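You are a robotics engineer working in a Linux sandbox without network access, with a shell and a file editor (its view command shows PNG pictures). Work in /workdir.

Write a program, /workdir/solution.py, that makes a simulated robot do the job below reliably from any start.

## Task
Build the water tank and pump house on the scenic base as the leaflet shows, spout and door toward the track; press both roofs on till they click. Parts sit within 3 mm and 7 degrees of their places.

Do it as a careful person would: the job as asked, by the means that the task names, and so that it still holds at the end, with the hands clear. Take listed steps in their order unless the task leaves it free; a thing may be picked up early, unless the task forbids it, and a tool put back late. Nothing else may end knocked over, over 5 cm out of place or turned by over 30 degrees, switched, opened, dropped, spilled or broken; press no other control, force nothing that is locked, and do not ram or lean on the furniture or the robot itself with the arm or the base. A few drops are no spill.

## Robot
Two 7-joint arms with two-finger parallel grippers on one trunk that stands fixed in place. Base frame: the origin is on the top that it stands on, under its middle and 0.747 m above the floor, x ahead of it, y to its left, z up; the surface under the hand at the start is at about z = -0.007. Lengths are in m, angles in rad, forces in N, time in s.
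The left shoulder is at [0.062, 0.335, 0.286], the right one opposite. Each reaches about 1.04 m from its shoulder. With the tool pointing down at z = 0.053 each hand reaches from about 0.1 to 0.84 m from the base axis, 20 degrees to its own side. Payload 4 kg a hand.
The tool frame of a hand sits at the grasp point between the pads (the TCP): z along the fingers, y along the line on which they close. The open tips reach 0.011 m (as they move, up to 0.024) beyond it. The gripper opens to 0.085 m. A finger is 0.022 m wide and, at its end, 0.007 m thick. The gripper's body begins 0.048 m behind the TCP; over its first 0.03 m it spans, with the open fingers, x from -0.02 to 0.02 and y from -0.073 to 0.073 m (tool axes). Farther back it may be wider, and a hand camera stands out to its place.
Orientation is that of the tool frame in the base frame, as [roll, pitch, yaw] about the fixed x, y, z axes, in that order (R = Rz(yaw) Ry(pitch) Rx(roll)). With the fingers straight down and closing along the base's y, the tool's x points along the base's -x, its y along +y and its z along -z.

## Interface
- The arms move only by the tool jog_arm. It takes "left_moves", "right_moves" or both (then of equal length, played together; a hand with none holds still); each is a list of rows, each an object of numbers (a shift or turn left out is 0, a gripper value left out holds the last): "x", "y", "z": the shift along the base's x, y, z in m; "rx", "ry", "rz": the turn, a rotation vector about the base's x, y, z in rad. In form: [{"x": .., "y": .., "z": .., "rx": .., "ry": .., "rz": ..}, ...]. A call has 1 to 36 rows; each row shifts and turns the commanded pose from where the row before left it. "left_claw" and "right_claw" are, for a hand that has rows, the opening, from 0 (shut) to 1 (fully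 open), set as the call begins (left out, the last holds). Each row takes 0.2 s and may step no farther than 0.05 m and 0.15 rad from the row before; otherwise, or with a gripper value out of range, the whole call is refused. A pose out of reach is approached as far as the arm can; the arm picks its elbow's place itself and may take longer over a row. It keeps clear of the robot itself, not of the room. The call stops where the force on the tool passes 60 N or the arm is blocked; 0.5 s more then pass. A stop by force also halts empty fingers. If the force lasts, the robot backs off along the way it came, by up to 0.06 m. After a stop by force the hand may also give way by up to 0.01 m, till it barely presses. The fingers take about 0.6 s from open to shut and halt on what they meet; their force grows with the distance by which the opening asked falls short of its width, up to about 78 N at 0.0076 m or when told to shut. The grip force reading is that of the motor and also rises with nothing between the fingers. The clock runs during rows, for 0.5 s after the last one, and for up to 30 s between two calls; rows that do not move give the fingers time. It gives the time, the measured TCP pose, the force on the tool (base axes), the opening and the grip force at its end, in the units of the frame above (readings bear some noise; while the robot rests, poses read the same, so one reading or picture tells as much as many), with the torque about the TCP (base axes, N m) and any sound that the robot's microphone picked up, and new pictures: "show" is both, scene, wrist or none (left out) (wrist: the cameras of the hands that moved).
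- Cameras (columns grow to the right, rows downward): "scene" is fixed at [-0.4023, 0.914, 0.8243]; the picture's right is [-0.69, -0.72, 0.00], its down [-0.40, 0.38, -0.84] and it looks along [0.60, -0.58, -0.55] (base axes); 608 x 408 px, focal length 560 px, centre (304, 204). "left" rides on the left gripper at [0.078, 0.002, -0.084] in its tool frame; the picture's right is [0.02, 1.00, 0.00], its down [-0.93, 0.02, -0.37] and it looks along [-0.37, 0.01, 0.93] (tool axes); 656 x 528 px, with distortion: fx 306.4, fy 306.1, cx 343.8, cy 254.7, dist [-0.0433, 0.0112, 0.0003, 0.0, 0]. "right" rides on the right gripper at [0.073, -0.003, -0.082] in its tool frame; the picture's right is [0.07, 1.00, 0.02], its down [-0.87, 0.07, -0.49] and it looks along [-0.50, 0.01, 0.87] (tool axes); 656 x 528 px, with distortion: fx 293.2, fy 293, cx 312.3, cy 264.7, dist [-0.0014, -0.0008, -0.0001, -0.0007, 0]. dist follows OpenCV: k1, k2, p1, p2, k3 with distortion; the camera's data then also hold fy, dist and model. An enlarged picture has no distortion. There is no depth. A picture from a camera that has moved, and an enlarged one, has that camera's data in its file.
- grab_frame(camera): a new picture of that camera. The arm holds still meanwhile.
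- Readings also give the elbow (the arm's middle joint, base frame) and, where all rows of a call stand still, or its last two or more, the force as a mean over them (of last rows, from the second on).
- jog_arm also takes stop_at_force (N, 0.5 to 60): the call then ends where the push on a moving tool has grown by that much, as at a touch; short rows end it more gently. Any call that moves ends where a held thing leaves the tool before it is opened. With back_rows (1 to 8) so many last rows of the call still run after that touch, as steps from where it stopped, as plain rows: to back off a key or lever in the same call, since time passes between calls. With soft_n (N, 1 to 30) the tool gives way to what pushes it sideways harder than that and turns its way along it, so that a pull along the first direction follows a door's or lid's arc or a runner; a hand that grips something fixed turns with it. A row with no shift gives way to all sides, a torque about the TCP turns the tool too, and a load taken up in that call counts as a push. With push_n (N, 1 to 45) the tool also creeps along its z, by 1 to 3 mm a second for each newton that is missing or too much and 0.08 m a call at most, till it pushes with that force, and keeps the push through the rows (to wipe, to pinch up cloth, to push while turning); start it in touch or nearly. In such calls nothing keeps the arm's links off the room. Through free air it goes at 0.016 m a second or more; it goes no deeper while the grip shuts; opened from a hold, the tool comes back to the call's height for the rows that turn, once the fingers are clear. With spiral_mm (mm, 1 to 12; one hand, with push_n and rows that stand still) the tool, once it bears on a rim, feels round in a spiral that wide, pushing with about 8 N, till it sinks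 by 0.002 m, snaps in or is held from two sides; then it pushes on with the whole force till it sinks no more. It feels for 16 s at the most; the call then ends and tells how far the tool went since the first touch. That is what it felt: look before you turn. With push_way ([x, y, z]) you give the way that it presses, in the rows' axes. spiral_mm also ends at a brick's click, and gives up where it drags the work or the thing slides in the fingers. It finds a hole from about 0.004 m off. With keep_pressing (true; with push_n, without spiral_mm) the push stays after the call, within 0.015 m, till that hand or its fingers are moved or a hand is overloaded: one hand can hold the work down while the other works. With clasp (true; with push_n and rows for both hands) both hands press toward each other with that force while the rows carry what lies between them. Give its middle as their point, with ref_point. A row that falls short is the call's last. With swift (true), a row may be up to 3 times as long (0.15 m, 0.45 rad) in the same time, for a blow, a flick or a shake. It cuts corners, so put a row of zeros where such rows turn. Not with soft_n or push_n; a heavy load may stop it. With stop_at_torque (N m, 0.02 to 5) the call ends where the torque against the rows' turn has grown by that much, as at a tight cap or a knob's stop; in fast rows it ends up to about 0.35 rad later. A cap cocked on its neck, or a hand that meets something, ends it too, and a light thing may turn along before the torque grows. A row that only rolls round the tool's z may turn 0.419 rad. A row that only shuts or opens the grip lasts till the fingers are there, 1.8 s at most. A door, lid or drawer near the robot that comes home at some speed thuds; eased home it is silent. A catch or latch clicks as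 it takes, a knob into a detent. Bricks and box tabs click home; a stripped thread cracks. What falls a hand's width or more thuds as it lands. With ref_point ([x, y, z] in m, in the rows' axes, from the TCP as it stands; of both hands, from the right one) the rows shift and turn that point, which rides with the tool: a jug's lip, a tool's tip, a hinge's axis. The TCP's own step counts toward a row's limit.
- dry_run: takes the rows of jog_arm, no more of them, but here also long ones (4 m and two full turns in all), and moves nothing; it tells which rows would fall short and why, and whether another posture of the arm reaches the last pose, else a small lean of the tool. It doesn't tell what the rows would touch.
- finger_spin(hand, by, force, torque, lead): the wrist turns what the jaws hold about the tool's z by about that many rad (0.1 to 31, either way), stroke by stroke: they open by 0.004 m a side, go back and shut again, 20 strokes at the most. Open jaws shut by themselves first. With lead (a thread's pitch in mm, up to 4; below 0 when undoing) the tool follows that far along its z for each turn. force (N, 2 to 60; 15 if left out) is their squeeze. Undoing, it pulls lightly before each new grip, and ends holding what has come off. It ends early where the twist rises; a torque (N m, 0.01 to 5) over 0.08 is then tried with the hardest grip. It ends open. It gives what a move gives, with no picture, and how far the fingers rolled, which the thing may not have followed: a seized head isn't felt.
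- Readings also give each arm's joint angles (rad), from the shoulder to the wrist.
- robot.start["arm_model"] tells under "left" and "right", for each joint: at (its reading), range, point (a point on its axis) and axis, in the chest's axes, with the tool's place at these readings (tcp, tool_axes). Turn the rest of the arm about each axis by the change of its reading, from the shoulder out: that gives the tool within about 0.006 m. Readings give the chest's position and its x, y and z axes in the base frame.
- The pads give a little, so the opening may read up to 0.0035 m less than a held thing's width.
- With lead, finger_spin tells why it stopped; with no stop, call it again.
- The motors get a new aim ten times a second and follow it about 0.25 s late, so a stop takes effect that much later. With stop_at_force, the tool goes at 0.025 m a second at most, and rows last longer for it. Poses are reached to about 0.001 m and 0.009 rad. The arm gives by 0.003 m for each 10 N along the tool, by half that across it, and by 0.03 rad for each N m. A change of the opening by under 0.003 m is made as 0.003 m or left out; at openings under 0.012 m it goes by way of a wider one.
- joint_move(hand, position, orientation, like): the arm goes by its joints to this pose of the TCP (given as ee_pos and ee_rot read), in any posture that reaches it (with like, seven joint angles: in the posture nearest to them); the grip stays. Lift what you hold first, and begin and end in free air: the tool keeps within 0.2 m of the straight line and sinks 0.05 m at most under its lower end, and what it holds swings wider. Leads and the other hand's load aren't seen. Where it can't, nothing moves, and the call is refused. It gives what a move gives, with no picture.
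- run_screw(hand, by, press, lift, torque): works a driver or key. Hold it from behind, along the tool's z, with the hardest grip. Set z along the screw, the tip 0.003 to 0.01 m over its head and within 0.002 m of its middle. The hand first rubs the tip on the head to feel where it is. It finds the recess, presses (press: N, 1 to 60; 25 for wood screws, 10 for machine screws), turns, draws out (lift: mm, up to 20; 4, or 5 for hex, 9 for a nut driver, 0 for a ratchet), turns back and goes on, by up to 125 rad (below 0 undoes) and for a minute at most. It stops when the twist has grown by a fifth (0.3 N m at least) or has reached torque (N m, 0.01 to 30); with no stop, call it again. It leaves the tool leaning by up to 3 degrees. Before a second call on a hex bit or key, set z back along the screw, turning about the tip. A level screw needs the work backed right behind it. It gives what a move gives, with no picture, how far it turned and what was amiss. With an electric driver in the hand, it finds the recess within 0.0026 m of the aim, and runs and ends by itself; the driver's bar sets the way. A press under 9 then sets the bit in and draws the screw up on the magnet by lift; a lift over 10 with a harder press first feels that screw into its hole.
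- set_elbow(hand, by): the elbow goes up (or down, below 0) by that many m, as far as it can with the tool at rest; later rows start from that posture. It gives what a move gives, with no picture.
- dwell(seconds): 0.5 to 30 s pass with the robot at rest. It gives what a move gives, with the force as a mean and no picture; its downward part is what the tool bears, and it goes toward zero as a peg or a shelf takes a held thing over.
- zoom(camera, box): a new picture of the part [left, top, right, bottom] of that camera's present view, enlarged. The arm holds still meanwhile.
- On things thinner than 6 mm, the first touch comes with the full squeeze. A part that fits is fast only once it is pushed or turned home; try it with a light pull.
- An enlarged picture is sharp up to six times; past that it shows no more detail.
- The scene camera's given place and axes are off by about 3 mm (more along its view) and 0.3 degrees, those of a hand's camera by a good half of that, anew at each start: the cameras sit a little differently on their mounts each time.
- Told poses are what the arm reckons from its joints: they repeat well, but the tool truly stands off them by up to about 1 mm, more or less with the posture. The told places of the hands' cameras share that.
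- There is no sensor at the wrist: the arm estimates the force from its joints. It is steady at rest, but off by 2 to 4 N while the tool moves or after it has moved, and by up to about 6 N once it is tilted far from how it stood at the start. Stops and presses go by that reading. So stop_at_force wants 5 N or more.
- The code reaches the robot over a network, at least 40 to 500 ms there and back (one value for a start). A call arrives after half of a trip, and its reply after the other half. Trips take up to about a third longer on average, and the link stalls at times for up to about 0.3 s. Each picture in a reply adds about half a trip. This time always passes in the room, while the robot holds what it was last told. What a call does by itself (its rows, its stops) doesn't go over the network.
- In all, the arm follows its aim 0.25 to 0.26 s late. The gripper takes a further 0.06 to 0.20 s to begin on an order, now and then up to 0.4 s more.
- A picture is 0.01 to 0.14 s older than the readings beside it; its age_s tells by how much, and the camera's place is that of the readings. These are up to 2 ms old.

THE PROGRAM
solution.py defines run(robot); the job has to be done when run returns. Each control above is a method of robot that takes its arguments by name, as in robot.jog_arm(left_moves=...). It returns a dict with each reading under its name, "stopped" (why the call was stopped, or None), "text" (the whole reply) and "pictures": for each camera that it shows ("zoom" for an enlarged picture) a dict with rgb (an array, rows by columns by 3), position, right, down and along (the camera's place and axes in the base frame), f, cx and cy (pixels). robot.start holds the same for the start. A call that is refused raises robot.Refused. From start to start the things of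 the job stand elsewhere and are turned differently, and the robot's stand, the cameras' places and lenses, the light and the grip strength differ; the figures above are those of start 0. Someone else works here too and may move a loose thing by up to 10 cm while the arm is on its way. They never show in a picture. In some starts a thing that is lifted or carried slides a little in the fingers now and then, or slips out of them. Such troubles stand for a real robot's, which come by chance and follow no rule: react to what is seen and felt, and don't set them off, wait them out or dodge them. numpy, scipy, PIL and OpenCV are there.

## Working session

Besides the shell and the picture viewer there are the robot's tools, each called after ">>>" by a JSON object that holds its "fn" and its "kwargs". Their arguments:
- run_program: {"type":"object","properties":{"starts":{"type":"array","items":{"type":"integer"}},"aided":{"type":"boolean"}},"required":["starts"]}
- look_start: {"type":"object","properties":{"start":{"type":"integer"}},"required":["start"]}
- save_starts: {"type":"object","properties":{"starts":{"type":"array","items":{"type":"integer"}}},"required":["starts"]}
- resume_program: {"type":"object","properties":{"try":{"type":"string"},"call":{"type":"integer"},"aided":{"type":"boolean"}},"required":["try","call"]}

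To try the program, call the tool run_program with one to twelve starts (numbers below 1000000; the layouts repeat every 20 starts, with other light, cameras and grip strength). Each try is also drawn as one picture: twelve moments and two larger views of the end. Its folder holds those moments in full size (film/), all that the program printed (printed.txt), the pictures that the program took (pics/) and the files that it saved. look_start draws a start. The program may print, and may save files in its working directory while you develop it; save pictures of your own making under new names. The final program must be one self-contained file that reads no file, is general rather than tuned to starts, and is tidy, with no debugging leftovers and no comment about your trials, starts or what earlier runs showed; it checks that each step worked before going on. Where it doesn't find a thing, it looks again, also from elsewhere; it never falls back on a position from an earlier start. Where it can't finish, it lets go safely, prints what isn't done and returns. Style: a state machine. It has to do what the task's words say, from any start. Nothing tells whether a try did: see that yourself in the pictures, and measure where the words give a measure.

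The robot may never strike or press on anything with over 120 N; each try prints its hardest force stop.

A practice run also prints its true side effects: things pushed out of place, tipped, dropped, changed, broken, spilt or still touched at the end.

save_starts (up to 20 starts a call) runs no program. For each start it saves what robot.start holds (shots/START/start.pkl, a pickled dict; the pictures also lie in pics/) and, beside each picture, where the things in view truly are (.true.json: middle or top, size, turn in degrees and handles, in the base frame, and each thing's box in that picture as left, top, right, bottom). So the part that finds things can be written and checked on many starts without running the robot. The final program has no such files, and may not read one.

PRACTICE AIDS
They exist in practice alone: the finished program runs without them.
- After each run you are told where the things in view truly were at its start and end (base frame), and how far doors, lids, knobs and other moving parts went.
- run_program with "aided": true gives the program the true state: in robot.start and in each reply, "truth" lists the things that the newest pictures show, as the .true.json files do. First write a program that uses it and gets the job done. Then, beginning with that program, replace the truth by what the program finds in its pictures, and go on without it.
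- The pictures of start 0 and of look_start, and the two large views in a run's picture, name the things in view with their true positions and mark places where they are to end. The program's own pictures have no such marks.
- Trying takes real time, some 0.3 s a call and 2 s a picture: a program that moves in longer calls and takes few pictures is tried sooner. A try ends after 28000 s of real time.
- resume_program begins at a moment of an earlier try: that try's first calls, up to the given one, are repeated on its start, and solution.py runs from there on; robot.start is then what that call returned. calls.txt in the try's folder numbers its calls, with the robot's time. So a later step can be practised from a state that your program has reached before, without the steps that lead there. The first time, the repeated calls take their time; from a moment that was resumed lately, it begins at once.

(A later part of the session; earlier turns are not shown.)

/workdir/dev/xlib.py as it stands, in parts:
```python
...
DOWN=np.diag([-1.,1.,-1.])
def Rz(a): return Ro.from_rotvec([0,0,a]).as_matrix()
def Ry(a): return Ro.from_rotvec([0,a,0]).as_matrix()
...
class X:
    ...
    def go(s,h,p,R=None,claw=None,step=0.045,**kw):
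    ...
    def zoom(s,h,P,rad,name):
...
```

>>> {"fn": "run_program", "kwargs": {"starts": [0], "aided": true}}

```text
start 0: the program ran to its end; ended at 5 s after 19 calls; force stops 0; side effects: none; picture: runs/003_start0/film.png
truly, at the start (base frame, m): scenic base middle [0.367, 0.012, 0.019], turned -85.0 degrees; red pipe casing middle [0.2, 0.379, 0.016], turned -131.0 degrees; timber frame middle [0.272, 0.374, 0.022], turned 96.0 degrees; timber frame middle [0.269, 0.34, 0.022], turned 95.0 degrees; tank platform middle [0.32, 0.415, 0.004], turned 17.0 degrees; water tank middle [0.342, 0.306, 0.02], turned 113.0 degrees; white model ladder middle [0.277, 0.233, 0.045], turned -85.0 degrees; door wall middle [0.285, -0.224, 0.015], turned -115.0 degrees; two-window wall middle [0.326, -0.211, 0.015], turned 23.0 degrees; end wall middle [0.306, -0.316, 0.015], turned 48.0 degrees; end wall middle [0.319, -0.34, 0.015], turned 5.0 degrees; brick chimney middle [0.408, -0.327, 0.009], turned -1.0 degrees; round green roof middle [0.379, 0.232, 0.012], turned 11.0 degrees; grey gabled roof middle [0.413, -0.234, 0.01], turned -172.0 degrees; water stop leaflet middle [0.594, -0.038, 0.125], turned -84.0 degrees; water tank parts board middle [0.313, 0.308, 0.0], turned -85.0 degrees
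truly, at the end (base frame, m): scenic base middle [0.367, 0.012, 0.019], turned -85.0 degrees; red pipe casing middle [0.2, 0.379, 0.016], turned -131.0 degrees; timber frame middle [0.272, 0.374, 0.022], turned 96.0 degrees; timber frame middle [0.269, 0.34, 0.022], turned 95.0 degrees; tank platform middle [0.32, 0.415, 0.004], turned 17.0 degrees; water tank middle [0.342, 0.306, 0.02], turned 113.0 degrees; white model ladder middle [0.277, 0.233, 0.045], turned -85.0 degrees; door wall middle [0.285, -0.224, 0.015], turned -115.0 degrees; two-window wall middle [0.326, -0.211, 0.015], turned 23.0 degrees; end wall middle [0.306, -0.316, 0.015], turned 48.0 degrees; end wall middle [0.319, -0.34, 0.015], turned 5.0 degrees; brick chimney middle [0.408, -0.327, 0.009], turned -1.0 degrees; round green roof middle [0.379, 0.232, 0.012], turned 11.0 degrees; grey gabled roof middle [0.413, -0.234, 0.01], turned -172.0 degrees; water stop leaflet middle [0.594, -0.038, 0.125], turned -84.0 degrees; pump house parts board middle [0.346, -0.263, 0.003], turned -85.0 degrees
0.042, 'rgb': (527, 656, 3)}
leaf6 [347.3574 126.4594 468.1213 223.6596] {'position': array([ 0.2242, -0.032 ,  0.3262]), 'right': array([-0.04  ,  0.9973, -0.0601]), 'down': array([0.4358, 0.0715, 0.8973]), 'along': array([ 0.8992,  0.0096, -0.4374]), 'f': 1574.2, 'cx': -184.4, 'cy': 746.2, 'age_s': 0.029, 'rgb': (527, 656, 3)}
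leaf7 [250.2447 119.0264 371.3939 216.5368] {'position': array([ 0.2242, -0.032 ,  0.3262]), 'right': array([-0.04  ,  0.9973, -0.0602]), 'down': array([0.4358, 0.0715, 0.8973]), 'along': array([ 0.8992,  0.0096, -0.4374]), 'f': 1574.2, 'cx': 337.1, 'cy': 783.4, 'age_s': 0.026, 'rgb': (527, 656, 3)}
leaf8 [152.5164 111.5764 274.0534 209.3988] {'position': array([ 0.2242, -0.032 ,  0.3262]), 'right': array([-0.04  ,  0.9973, -0.0602]), 'down': array([0.4357, 0.0715, 0.8973]), 'along': array([ 0.8992,  0.0096, -0.4374]), 'f': 1588.9, 'cx': 863.0, 'cy': 828.8, 'age_s': 0.023, 'rgb': (527, 656, 3)}
go right [0.37 0.01 0.15] err [0.4 0.3 0.1] [0.0036 0.005  0.0016] None [2.1, 1.0, 3.0] [0.709, 0.534, -0.173, 1.693, 0.101, 0.925, 2.225]
base [141.2077  59.4516 494.3278 343.6702] {'position': array([0.2982, 0.0067, 0.2316]), 'right': array([-0.0688,  0.9974, -0.0179]), 'down': array([0.8683, 0.0688, 0.4912]), 'along': array([ 0.4912,  0.0182, -0.8709]), 'f': 540.9, 'cx': 317.6, 'cy': 380.6, 'age_s': 0.026, 'rgb': (527, 656, 3)}
house [169.9665 167.9501 308.2279 279.2336] {'position': array([0.2981, 0.0067, 0.2316]), 'right': array([-0.0688,  0.9974, -0.0177]), 'down': array([0.868 , 0.0687, 0.4918]), 'along': array([ 0.4917,  0.0185, -0.8706]), 'f': 1392.4, 'cx': 675.8, 'cy': 459.5, 'age_s': 0.023, 'rgb': (527, 656, 3)}
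tower [306.3937 165.5255 446.3811 278.1983] {'position': array([0.298 , 0.0067, 0.2318]), 'right': array([-0.0688,  0.9975, -0.0177]), 'down': array([0.868 , 0.0686, 0.4919]), 'along': array([ 0.4918,  0.0185, -0.8705]), 'f': 1371.0, 'cx': 29.5, 'cy': 463.7, 'age_s': 0.043, 'rgb': (527, 656, 3)}
5.26 times; it has an f, cx and cy of its own (527, 656, 3) {'position': array([0.298 , 0.0067, 0.2318]), 'right': array([-0.0689,  0.9975, -0.0177]), 'down': array([0.8679, 0.0687, 0.4921]), 'along': array([ 0.492 ,  0.0185, -0.8704]), 'f': 1543.3, 'cx': 287.1, 'cy': 867.9, 'age_s': 0.03}
(527, 656, 3) {'position': array([0.2979, 0.0067, 0.2318]), 'right': array([-0.069 ,  0.9975, -0.0178]), 'down': array([0.8678, 0.0688, 0.4922]), 'along': array([ 0.4922,  0.0185, -0.8703]), 'f': 1542.0, 'cx': 129.2, 'cy': 867.7, 'age_s': 0.017}
```

```bash
cd /workdir; ls -R runs/003_start0 | head -80; head -c 1500 runs/003_start0/printed.txt; cat runs/003_start0/calls.txt
```

```text
runs/003_start0:
base.pkl
base.png
calls.txt
film
film.png
house.pkl
house.png
leaf.pkl
leaf.png
leaf0.pkl
leaf0.png
leaf1.pkl
leaf1.png
leaf2.pkl
leaf2.png
leaf3.pkl
leaf3.png
leaf4.pkl
leaf4.png
leaf5.pkl
leaf5.png
leaf6.pkl
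leaf6.png
leaf7.pkl
leaf7.png
leaf8.pkl
leaf8.png
pics
printed.txt
solution.py
tower.pkl
tower.png

runs/003_start0/film:
00_0s.png
01_0s.png
02_0s.png
03_5s.png
04_5s.png
05_5s.png
06_5s.png
07_5s.png
08_5s.png
09_5s.png
10_5s.png
11_5s.png

runs/003_start0/pics:
000_left.json
000_left.png
000_right.json
000_right.png
000_scene.json
000_scene.png
002_right.json
002_right.png
003_zoom.json
003_zoom.png
004_zoom.json
004_zoom.png
005_zoom.json
005_zoom.png
006_zoom.json
006_zoom.png
007_zoom.json
007_zoom.png
008_zoom.json
008_zoom.png
009_zoom.json
009_zoom.png
010_zoom.json
010_zoom.png
011_zoom.json
011_zoom.png
012_zoom.json
012_zoom.png
014_right.json
014_right.png
015_zoom.json
/workdir/runs/003_start0 ['.link', 'solution.py', 'printed.txt', 'pics'] 2
[{'name': 'scenic base', 'centre': [0.367, 0.012, 0.019], 'size': [0.26, 0.148, 0.052], 'yaw': -85.0, 'tilt': 0, 'foot_top_z': [-0.007, 0.045]}, {'name': 'red pipe casing', 'centre': [0.2, 0.379, 0.016], 'size': [0.017, 0.017, 0.048], 'yaw': -131.0, 'tilt': 0, 'foot_top_z': [-0.007, 0.04]}, {'name': 'timber frame', 'centre': [0.272, 0.374, 0.022], 'size': [0.008, 0.048, 0.048], 'yaw': 96.0, 'tilt': 0, 'foot_top_z': [-0.002, 0.046]}, {'name': 'timber frame', 'centre': [0.269, 0.34, 0.022], 'size': [0.008, 0.048, 0.048], 'yaw': 95.0, 'tilt': 0, 'foot_top_z': [-0.002, 0.046]}, {'name': 'tank platform', 'centre': [0.32, 0.415, 0.004], 'size': [0.051, 0.054, 0.011], 'yaw': 17.0, 'tilt': 0, 'foot_top_z': [-0.002, 0.01]}, {'name': 'water tank', 'centre': [0.342, 0.306, 0.02], 'size': [0.048, 0.065, 0.044], 'yaw': 113.0, 'tilt': 0, 'foot_top_z': [-0.002, 0.043]}, {'name': 'white model ladder', 'centre': [0.277, 0.233, 0.045], 'size': [0.011, 0.012, 0.093], 'yaw': -85.0, 'tilt': 0, 'foot_top_z': [-0.002, 0.091]}, {'name': 'door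 wall', 'centre': [0.285, -0.224, 0.015], 'size': [0.041, 0.004, 0.033], 'yaw': -115.0, 'tilt': 0, 'foot_top_z': [-0.002, 0.031]}, {'name': 'two-window wall', 'centre': [0.326, -0.211, 0.015], 'size': [0.041, 0.004, 0.033], 'yaw': 23.0, 'tilt': 0, 'foot_top_z': [-0.002, 0.031]}, {'name': 'end wall', 'centre': [0.306, -0.316, 0.015], 'size': [0.03, 0.004, 0.033], 'yaw': 48.0, 'tilt': 0, 'f1 1.6 s jog_arm
2 1.7 s grab_frame
3 1.8 s zoom
4 2.0 s zoom
5 2.1 s zoom
6 2.2 s zoom
7 2.3 s zoom
8 2.5 s zoom
9 2.6 s zoom
10 2.7 s zoom
11 2.9 s zoom
12 3.0 s zoom
13 4.6 s jog_arm
14 4.7 s grab_frame
15 4.8 s zoom
16 4.9 s zoom
17 5.0 s zoom
18 5.2 s zoom
19 5.3 s zoom
```

View /workdir/runs/003_start0/leaf.png

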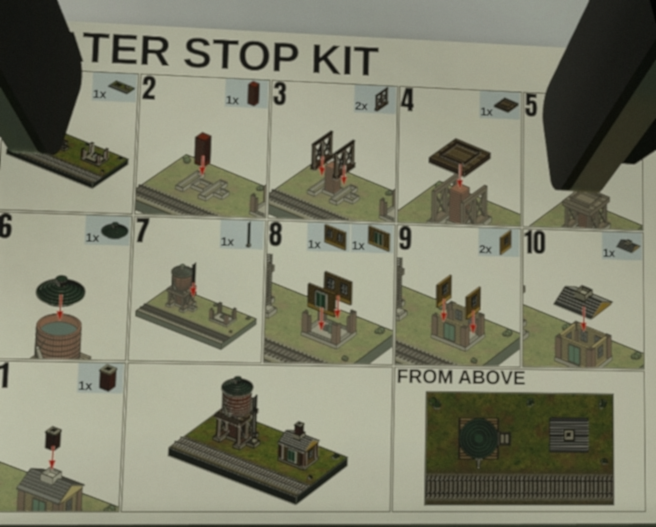

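```bash
cd /workdir; cat > dev/mont.py <<'E'
import sys
from PIL import Image
out=sys.argv[1]; n=int(sys.argv[2]); fs=sys.argv[3:]
ims=[Image.open(f).convert('RGB') for f in fs]
w=max(i.width for i in ims);h=max(i.height for i in ims)
W=Image.new('RGB',(w*n,h*((len(ims)+n-1)//n)))
for k,i in enumerate(ims): W.paste(i,((k%n)*w,(k//n)*h))
W.save(out)
E
python3 dev/mont.py pics/m.png 3 runs/003_start0/leaf?.png; python3 dev/mont.py pics/m2.png 3 runs/003_start0/{base,house,tower}.png
```

```text
(no output)
```

View /workdir/pics/m.png

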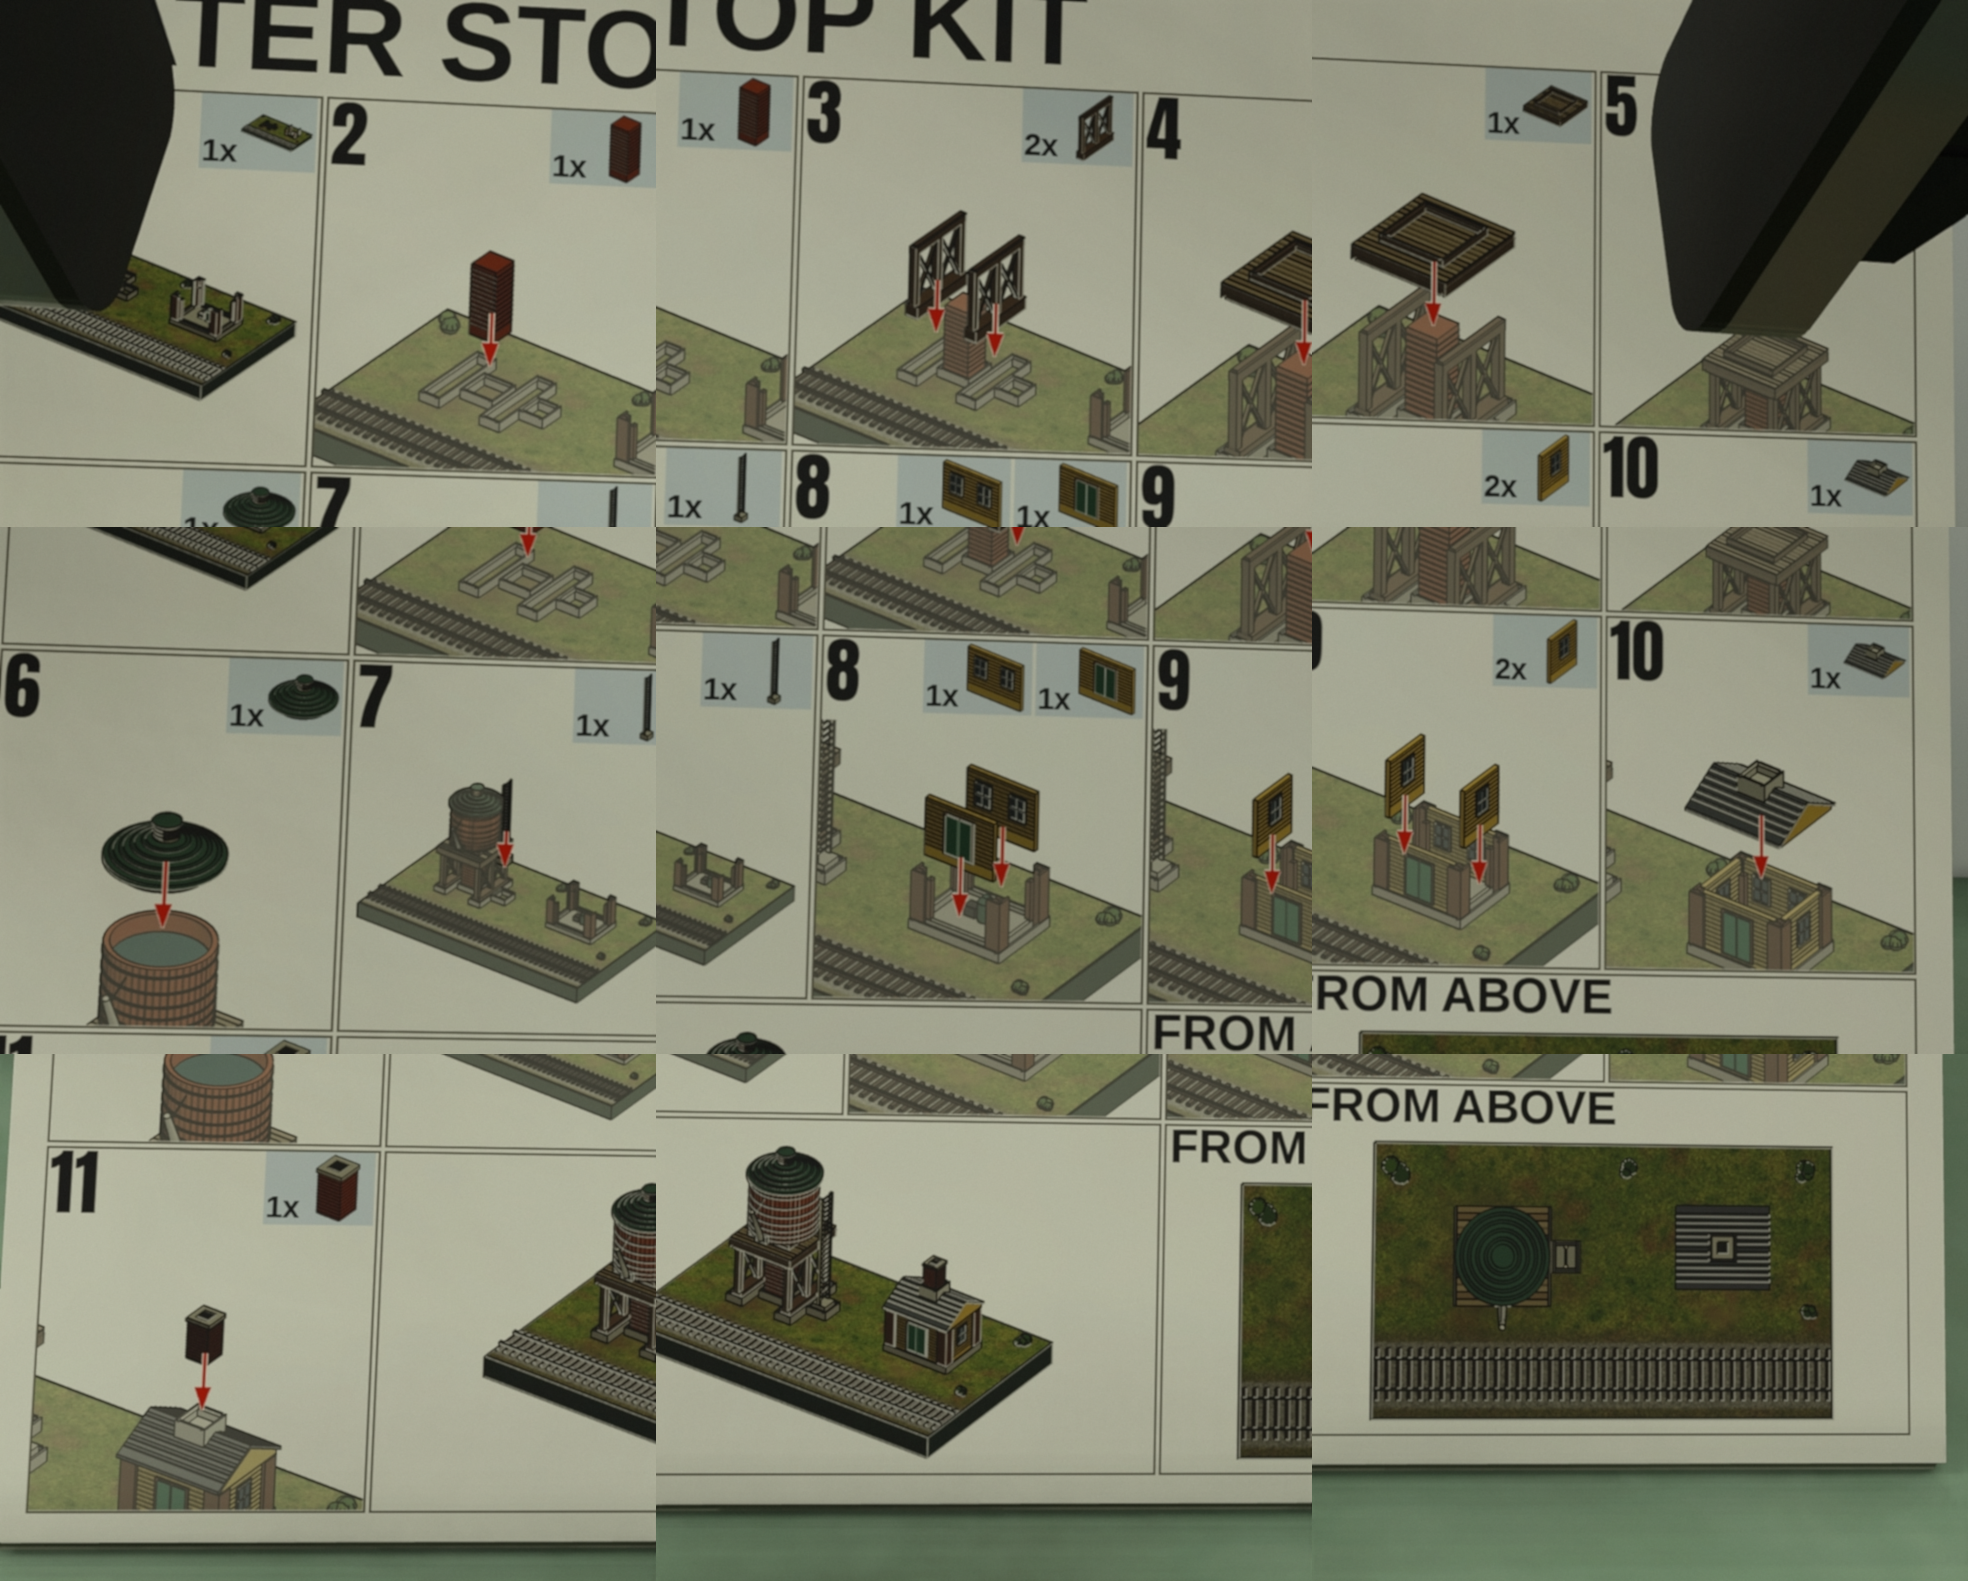

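View /workdir/pics/m2.png

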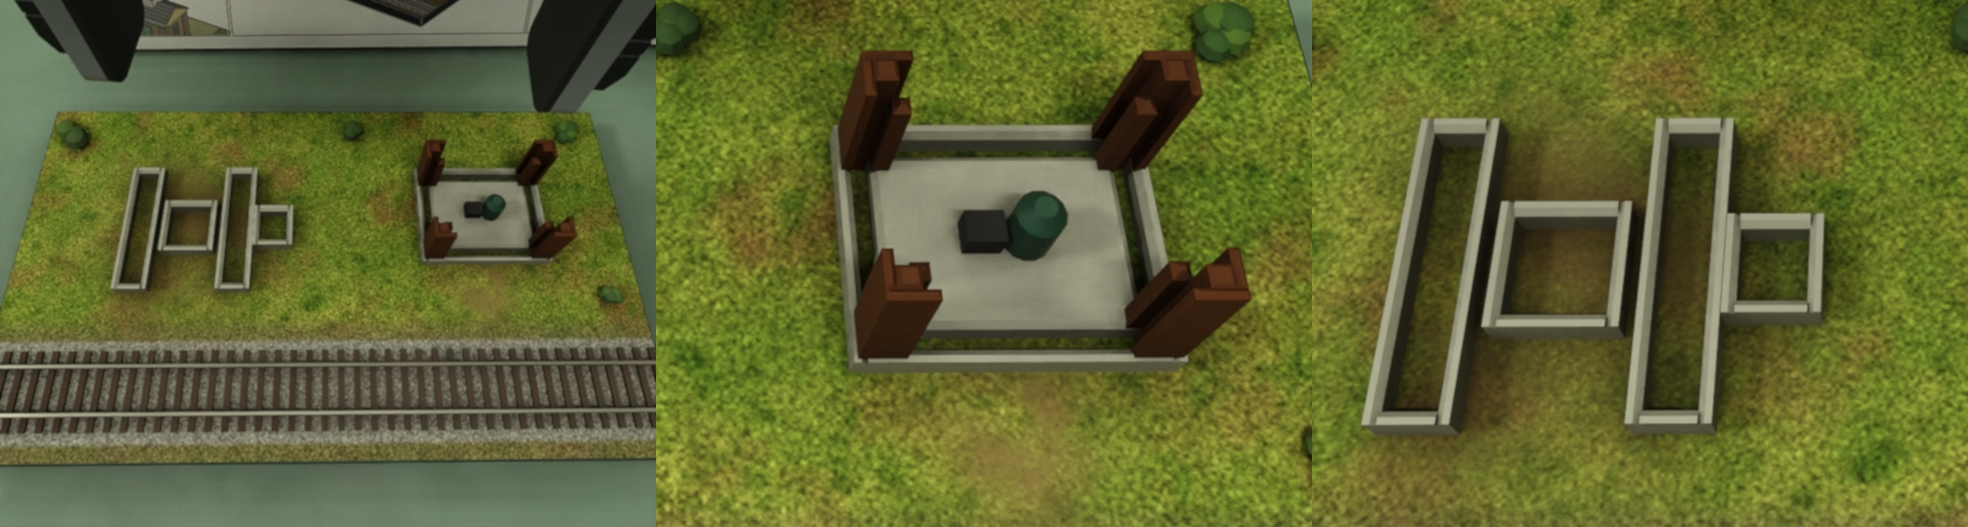

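```bash
cd /workdir; cat >> dev/xlib.py <<'E'
    def view(s,h,P,yaw,tilt,dist,off=0.25,claw=None):
        """put camera so that P lies `off` rad above (away from fingers) the optical axis"""
        R=Rz(yaw)@Ry(-tilt)@DOWN
        m=s.mount[h]; C=R@m[1]
        d=C@np.array([0,-np.sin(off),np.cos(off)])
        c=np.array(P)-dist*d
        t=c-R@m[0]
        s.go(h,t,R,claw=claw)
        s.last=s.r.dwell(seconds=0.5)
E
cat dev/xlib.py > solution.py; cat >> solution.py <<'E'
def run(robot):
    x=X(robot)
    T=robot.start['truth']
    L=[t for t in T if t['centre'][1]>0.1 and 'board' not in t['name'] and 'leaf' not in t['name']]
    Rr=[t for t in T if t['centre'][1]<-0.1 and 'board' not in t['name'] and 'leaf' not in t['name']]
    x.go('right',[0.3,-0.3,0.3])
    for h,ts,c,sg in (('left',L,[0.3,0.32,0.0],1),('right',Rr,[0.35,-0.27,0],-1)):
        for k,(yaw,tilt,d) in enumerate([(0,0,0.24),(0,0.55,0.30),(-1.3*sg,0.9,0.36),(-1.3*sg,0,0.26),(0,0,0.3),(1.3*sg,0,0.3),(1.3*sg,0.85,0.38)]):
            x.view(h,c,yaw,tilt,d)
            if k in(4,5): continue
            for i,t in enumerate(ts):
                x.zoom(h,t['centre'],max(t['size'])*0.62,f"{h[0]}{i}_{k}")
        x.go(h,[0.3,0.35*sg,0.3],DOWN)
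    h='right'
    for k,(yaw,tilt,d) in enumerate([(0,-0.1,0.19),(0,0.5,0.2),(0,1.0,0.24),(1.3,0.2,0.2),(1.3,0.8,0.26),(0,0,0.3)]):
        x.view(h,[0.385,0.0,0.01],yaw,tilt,d)
        x.zoom('right',[0.367,0.012,0.01],0.12,f'base{k}')
        x.zoom('right',[0.39,-0.05,0.02],0.04,f'house{k}')
        x.zoom('right',[0.38,0.065,0.01],0.04,f'tower{k}')
E
```

```text
(no output)
```

>>> {"fn": "run_program", "kwargs": {"starts": [0], "aided": true}}

```text
start 0: the program ran to its end; ended at 85 s after 126 calls; force stops 0; side effects: none; picture: runs/004_start0/film.png
truly, at the start (base frame, m): scenic base middle [0.367, 0.012, 0.019], turned -85.0 degrees; red pipe casing middle [0.2, 0.379, 0.016], turned -131.0 degrees; timber frame middle [0.272, 0.374, 0.022], turned 96.0 degrees; timber frame middle [0.269, 0.34, 0.022], turned 95.0 degrees; tank platform middle [0.32, 0.415, 0.004], turned 17.0 degrees; water tank middle [0.342, 0.306, 0.02], turned 113.0 degrees; white model ladder middle [0.277, 0.233, 0.045], turned -85.0 degrees; door wall middle [0.285, -0.224, 0.015], turned -115.0 degrees; two-window wall middle [0.326, -0.211, 0.015], turned 23.0 degrees; end wall middle [0.306, -0.316, 0.015], turned 48.0 degrees; end wall middle [0.319, -0.34, 0.015], turned 5.0 degrees; brick chimney middle [0.408, -0.327, 0.009], turned -1.0 degrees; round green roof middle [0.379, 0.232, 0.012], turned 11.0 degrees; grey gabled roof middle [0.413, -0.234, 0.01], turned -172.0 degrees; water stop leaflet middle [0.594, -0.038, 0.125], turned -84.0 degrees; water tank parts board middle [0.313, 0.308, 0.0], turned -85.0 degrees
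truly, at the end (base frame, m): scenic base middle [0.367, 0.012, 0.019], turned -85.0 degrees; red pipe casing middle [0.2, 0.379, 0.016], turned -131.0 degrees; timber frame middle [0.272, 0.374, 0.022], turned 96.0 degrees; timber frame middle [0.269, 0.34, 0.022], turned 95.0 degrees; tank platform middle [0.32, 0.415, 0.004], turned 17.0 degrees; water tank middle [0.342, 0.306, 0.02], turned 113.0 degrees; white model ladder middle [0.277, 0.233, 0.045], turned -85.0 degrees; door wall middle [0.285, -0.224, 0.015], turned -115.0 degrees; two-window wall middle [0.326, -0.211, 0.015], turned 23.0 degrees; end wall middle [0.306, -0.316, 0.015], turned 48.0 degrees; end wall middle [0.319, -0.34, 0.015], turned 5.0 degrees; brick chimney middle [0.408, -0.327, 0.009], turned -1.0 degrees; round green roof middle [0.379, 0.232, 0.012], turned 11.0 degrees; grey gabled roof middle [0.413, -0.234, 0.01], turned -172.0 degrees; water stop leaflet middle [0.594, -0.038, 0.125], turned -84.0 degrees; water tank parts board middle [0.313, 0.308, 0.0], turned -85.0 degrees
), 'f': 1014.5, 'cx': 427.1, 'cy': 785.8, 'age_s': 0.029, 'rgb': (527, 656, 3)}
tower3 [274.0934 211.7421 398.7481 312.0739] {'position': array([ 0.3594, -0.0871,  0.1873]), 'right': array([-0.9764,  0.2124, -0.0391]), 'down': array([0.1344, 0.7394, 0.6597]), 'along': array([ 0.169 ,  0.6388, -0.7506]), 'f': 1537.8, 'cx': 200.8, 'cy': 277.7, 'age_s': 0.026, 'rgb': (527, 656, 3)}
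go right [ 0.3495 -0.1138  0.1305] err [ 0.7694 -0.046   0.4432] [-0.0003  0.0027 -0.0018] None [1.2, 0.0, 1.9] [-0.358, 0.539, -0.482, 2.531, 1.312, -0.534, 3.063]
base4 [166.8692  59.2673 504.7236 331.1989] {'position': array([ 0.3235, -0.2192,  0.1353]), 'right': array([-0.9695,  0.2377, -0.0605]), 'down': array([0.0033, 0.2593, 0.9658]), 'along': array([ 0.2452,  0.9361, -0.2522]), 'f': 566.6, 'cx': 281.3, 'cy': 398.7, 'age_s': 0.02, 'rgb': (527, 656, 3)}
house4 [216.5215 109.8174 359.4768 224.8789] {'position': array([ 0.3235, -0.2192,  0.1354]), 'right': array([-0.9695,  0.2377, -0.0605]), 'down': array([0.0033, 0.2593, 0.9658]), 'along': array([ 0.2452,  0.9361, -0.2522]), 'f': 1342.8, 'cx': 438.9, 'cy': 709.4, 'age_s': 0.027, 'rgb': (527, 656, 3)}
tower4 [285.0325 182.3134 378.5641 257.595 ] {'position': array([ 0.3235, -0.2192,  0.1354]), 'right': array([-0.9695,  0.2377, -0.0605]), 'down': array([0.0033, 0.2593, 0.9658]), 'along': array([ 0.2452,  0.9361, -0.2522]), 'f': 2030.0, 'cx': 191.2, 'cy': 573.4, 'age_s': 0.047, 'rgb': (527, 656, 3)}
go right [0.3778 0.0039 0.2179] err [-0.5099 -0.2973 -0.2203] [0.0006 0.     0.0026] None [1.9, -0.9, 1.1] [0.26, 0.6, -0.89, 1.569, 0.489, 1.208, 1.904]
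base5 [171.1948  46.9125 481.6415 296.7842] {'position': array([0.3048, 0.0003, 0.2988]), 'right': array([-0.0731,  0.9972, -0.0204]), 'down': array([0.8645, 0.0736, 0.4972]), 'along': array([ 0.4973,  0.0187, -0.8674]), 'f': 616.4, 'cx': 297.4, 'cy': 459.2, 'age_s': 0.044, 'rgb': (527, 656, 3)}
house5 [208.9233 151.857  311.8077 234.6664] {'position': array([0.3048, 0.0003, 0.2988]), 'right': array([-0.0731,  0.9972, -0.0204]), 'down': array([0.8645, 0.0736, 0.4972]), 'along': array([ 0.4973,  0.0188, -0.8674]), 'f': 1862.8, 'cx': 656.8, 'cy': 716.3, 'age_s': 0.041, 'rgb': (527, 656, 3)}
tower5 [328.2444 149.1221 429.0493 230.2577] {'position': array([0.3048, 0.0003, 0.2988]), 'right': array([-0.0732,  0.9972, -0.0204]), 'down': array([0.8645, 0.0736, 0.4972]), 'along': array([ 0.4973,  0.0188, -0.8674]), 'f': 1901.8, 'cx': -102.1, 'cy': 752.1, 'age_s': 0.044, 'rgb': (527, 656, 3)}
```

```bash
cd /workdir; grep '^go' runs/004_start0/printed.txt | cut -c1-200; R=runs/004_start0; python3 dev/mont.py pics/m.png 3 $R/l1_{0,1,2,3,6}.png $R/l0_1.png $R/l3_{0,1,6}.png;  python3 dev/mont.py pics/m2.png 3 $R/l4_{0,1,2,3,6}.png $R/l6_{0,1,2,6}.png
```

```text
go right [ 0.3 -0.3  0.3] err [ 1.1  0.9 -0.3] [-0.     -0.      0.0022] None [2.5, -0.2, 2.5] [0.265, -0.14, 0.12, 2.011, 0.019, 1.269, 2.991]
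go left [0.3454 0.3163 0.152 ] err [-0.2023  0.5491 -0.0564] [ 0.0016 -0.001  -0.0026] None [0.8, 1.4, 1.7] [0.876, 0.267, 1.011, 2.264, -0.326, 0.759, -2.784]
go left [0.2216 0.316  0.1999] err [ 73.6417  -0.5645 -27.4302] [ 0.0021  0.322  -0.003 ] None [-1.3, 2.7, 1.1] [1.679, 0.508, 2.192, 2.532, -0.728, 0.846, -2.128]
go left [0.244  0.5055 0.1918] err [  51.372  -188.5604  -18.0005] [0.4398 0.574  1.2448] None [-1.3, 2.9, 2.1] [1.868, 0.368, 2.236, 2.527, -0.581, 0.712, -2.346]
go left [0.3077 0.2777 0.1718] err [-0.4474  0.279  -1.0862] [ 0.0004  0.0059 -0.0036] None [0.1, 1.7, 0.1] [2.136, -0.19, 1.85, 2.314, 0.255, 0.796, -2.3]
go left [0.3376 0.316  0.2114] err [-0.8275  2.3355  1.4541] [-0.0106 -0.0049 -0.0106] None [-0.7, 0.0, 1.8] [2.948, -0.042, 3.002, 2.154, -0.007, 0.941, -3.072]
go left [0.314  0.3552 0.2114] err [ 22.6463 -36.8768   1.3541] [-0.0059 -0.0111 -1.3126] None [-0.7, 0.1, 1.8] [2.946, -0.042, 3.0, 2.154, -0.007, 0.941, -3.072]
go left [0.2506 0.1257 0.2124] err [ 84.265  192.3311   0.3192] [-0.5562  0.7051 -1.2294] None [0.2, 0.8, 1.9] [2.939, -0.033, 3.002, 2.164, -0.016, 0.934, -3.067]
go left [0.3  0.35 0.3 ] err [-0.4  0.1 -0.4] [-0.0006  0.     -0.0036] None [-1.1, -0.2, -0.9] [2.604, 0.168, 2.852, 2.026, -0.051, 1.276, -2.873]
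go right [ 0.3587 -0.2663  0.1501] err [-1.1476 -0.573   0.2235] [-0.0004  0.     -0.0006] None [3.0, -0.6, 0.2] [0.279, 0.229, 0.087, 2.19, -0.03, 0.724, 2.971]
go right [ 0.2352 -0.2661  0.1735] err [ 60.507   -0.5973 -10.399 ] [ 0.0004  0.273  -0.0002] None [3.4, -0.8, 1.8] [-0.129, -0.079, -0.473, 2.531, 0.141, 0.424, 2.674]
go right [ 0.2865 -0.4833  0.1471] err [  9.905  215.9438  15.815 ] [-0.4059  0.5283 -1.2474] None [3.3, -0.5, 1.1] [-0.281, -0.08, -0.6, 2.527, 0.096, 0.419, 2.744]
go right [ 0.3473 -0.2657  0.1694] err [-40.3077  -0.9124  -5.3577] [ 0.1437 -0.1889 -1.0116] None [1.5, -0.8, 1.4] [0.419, -0.044, 0.129, 2.485, 0.084, 0.475, 3.067]
go right [ 0.3428 -0.2661  0.2079] err [-0.9099 -0.3973  0.2797] [-0.0006 -0.      0.0036] None [1.6, -0.2, 2.9] [0.375, 0.084, 0.173, 2.128, -0.019, 0.932, 2.953]
go right [ 0.3518 -0.262   0.2079] err [ 1.1681  0.3294 -0.6203] [-0.0029  0.0029 -0.0016] None [2.4, 1.5, 0.5] [0.449, 0.112, 0.246, 2.098, -0.031, 0.939, 1.655]
go right [ 0.2917 -0.0444  0.1668] err [-1.3377  0.0463  0.1415] [ 0.0071 -0.0108  0.0034] None [2.3, 0.2, 1.9] [1.478, 0.813, 0.386, 1.517, 0.258, 1.517, 0.625]
go right [ 0.3  -0.35  0.3 ] err [-0.1  7.4 -5.8] [-0.0262 -0.0274 -0.0459] stopped in row 11 (right hand): the arm was blocked (upper arm on something outside); the commanded pose is now the measured
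go right [0.4171 0.0035 0.1092] err [ 0.0107  0.7138 -0.3651] [-0.0036 -0.002  -0.0001] None [0.6, 0.2, 1.7] [0.73, 0.682, 0.033, 1.557, -0.099, 0.981, 2.498]
go right [0.3485 0.0035 0.1172] err [-0.6386  0.1765 -0.5504] [-0.0032  0.002  -0.0001] None [1.4, -0.8, 1.4] [1.604, 0.539, 0.595, 2.117, 0.431, 0.367, 1.644]
go right [0.2634 0.0037 0.0984] err [5.1586 0.327  1.4525] [0.0009 0.035  0.0029] None [1.4, -0.6, 1.6] [1.88, 0.778, 0.239, 2.241, 1.293, 0.829, 0.213]
go right [ 0.3808 -0.0021  0.1231] err [ 0.6425  0.0098 -0.3398] [ 0.001  -0.0039 -0.0001] None [0.9, 0.9, 1.1] [1.014, 0.496, 0.405, 1.936, 2.615, -0.641, 1.04]
go right [ 0.3495 -0.1138  0.1305] err [ 0.7694 -0.046   0.4432] [-0.0003  0.0027 -0.0018] None [1.2, 0.0, 1.9] [-0.358, 0.539, -0.482, 2.531, 1.312, -0.534, 3.063]
go right [0.3778 0.0039 0.2179] err [-0.5099 -0.2973 -0.2203] [0.0006 0.     0.0026] None [1.9, -0.9, 1.1] [0.26, 0.6, -0.89, 1.569, 0.489, 1.208, 1.904]
```

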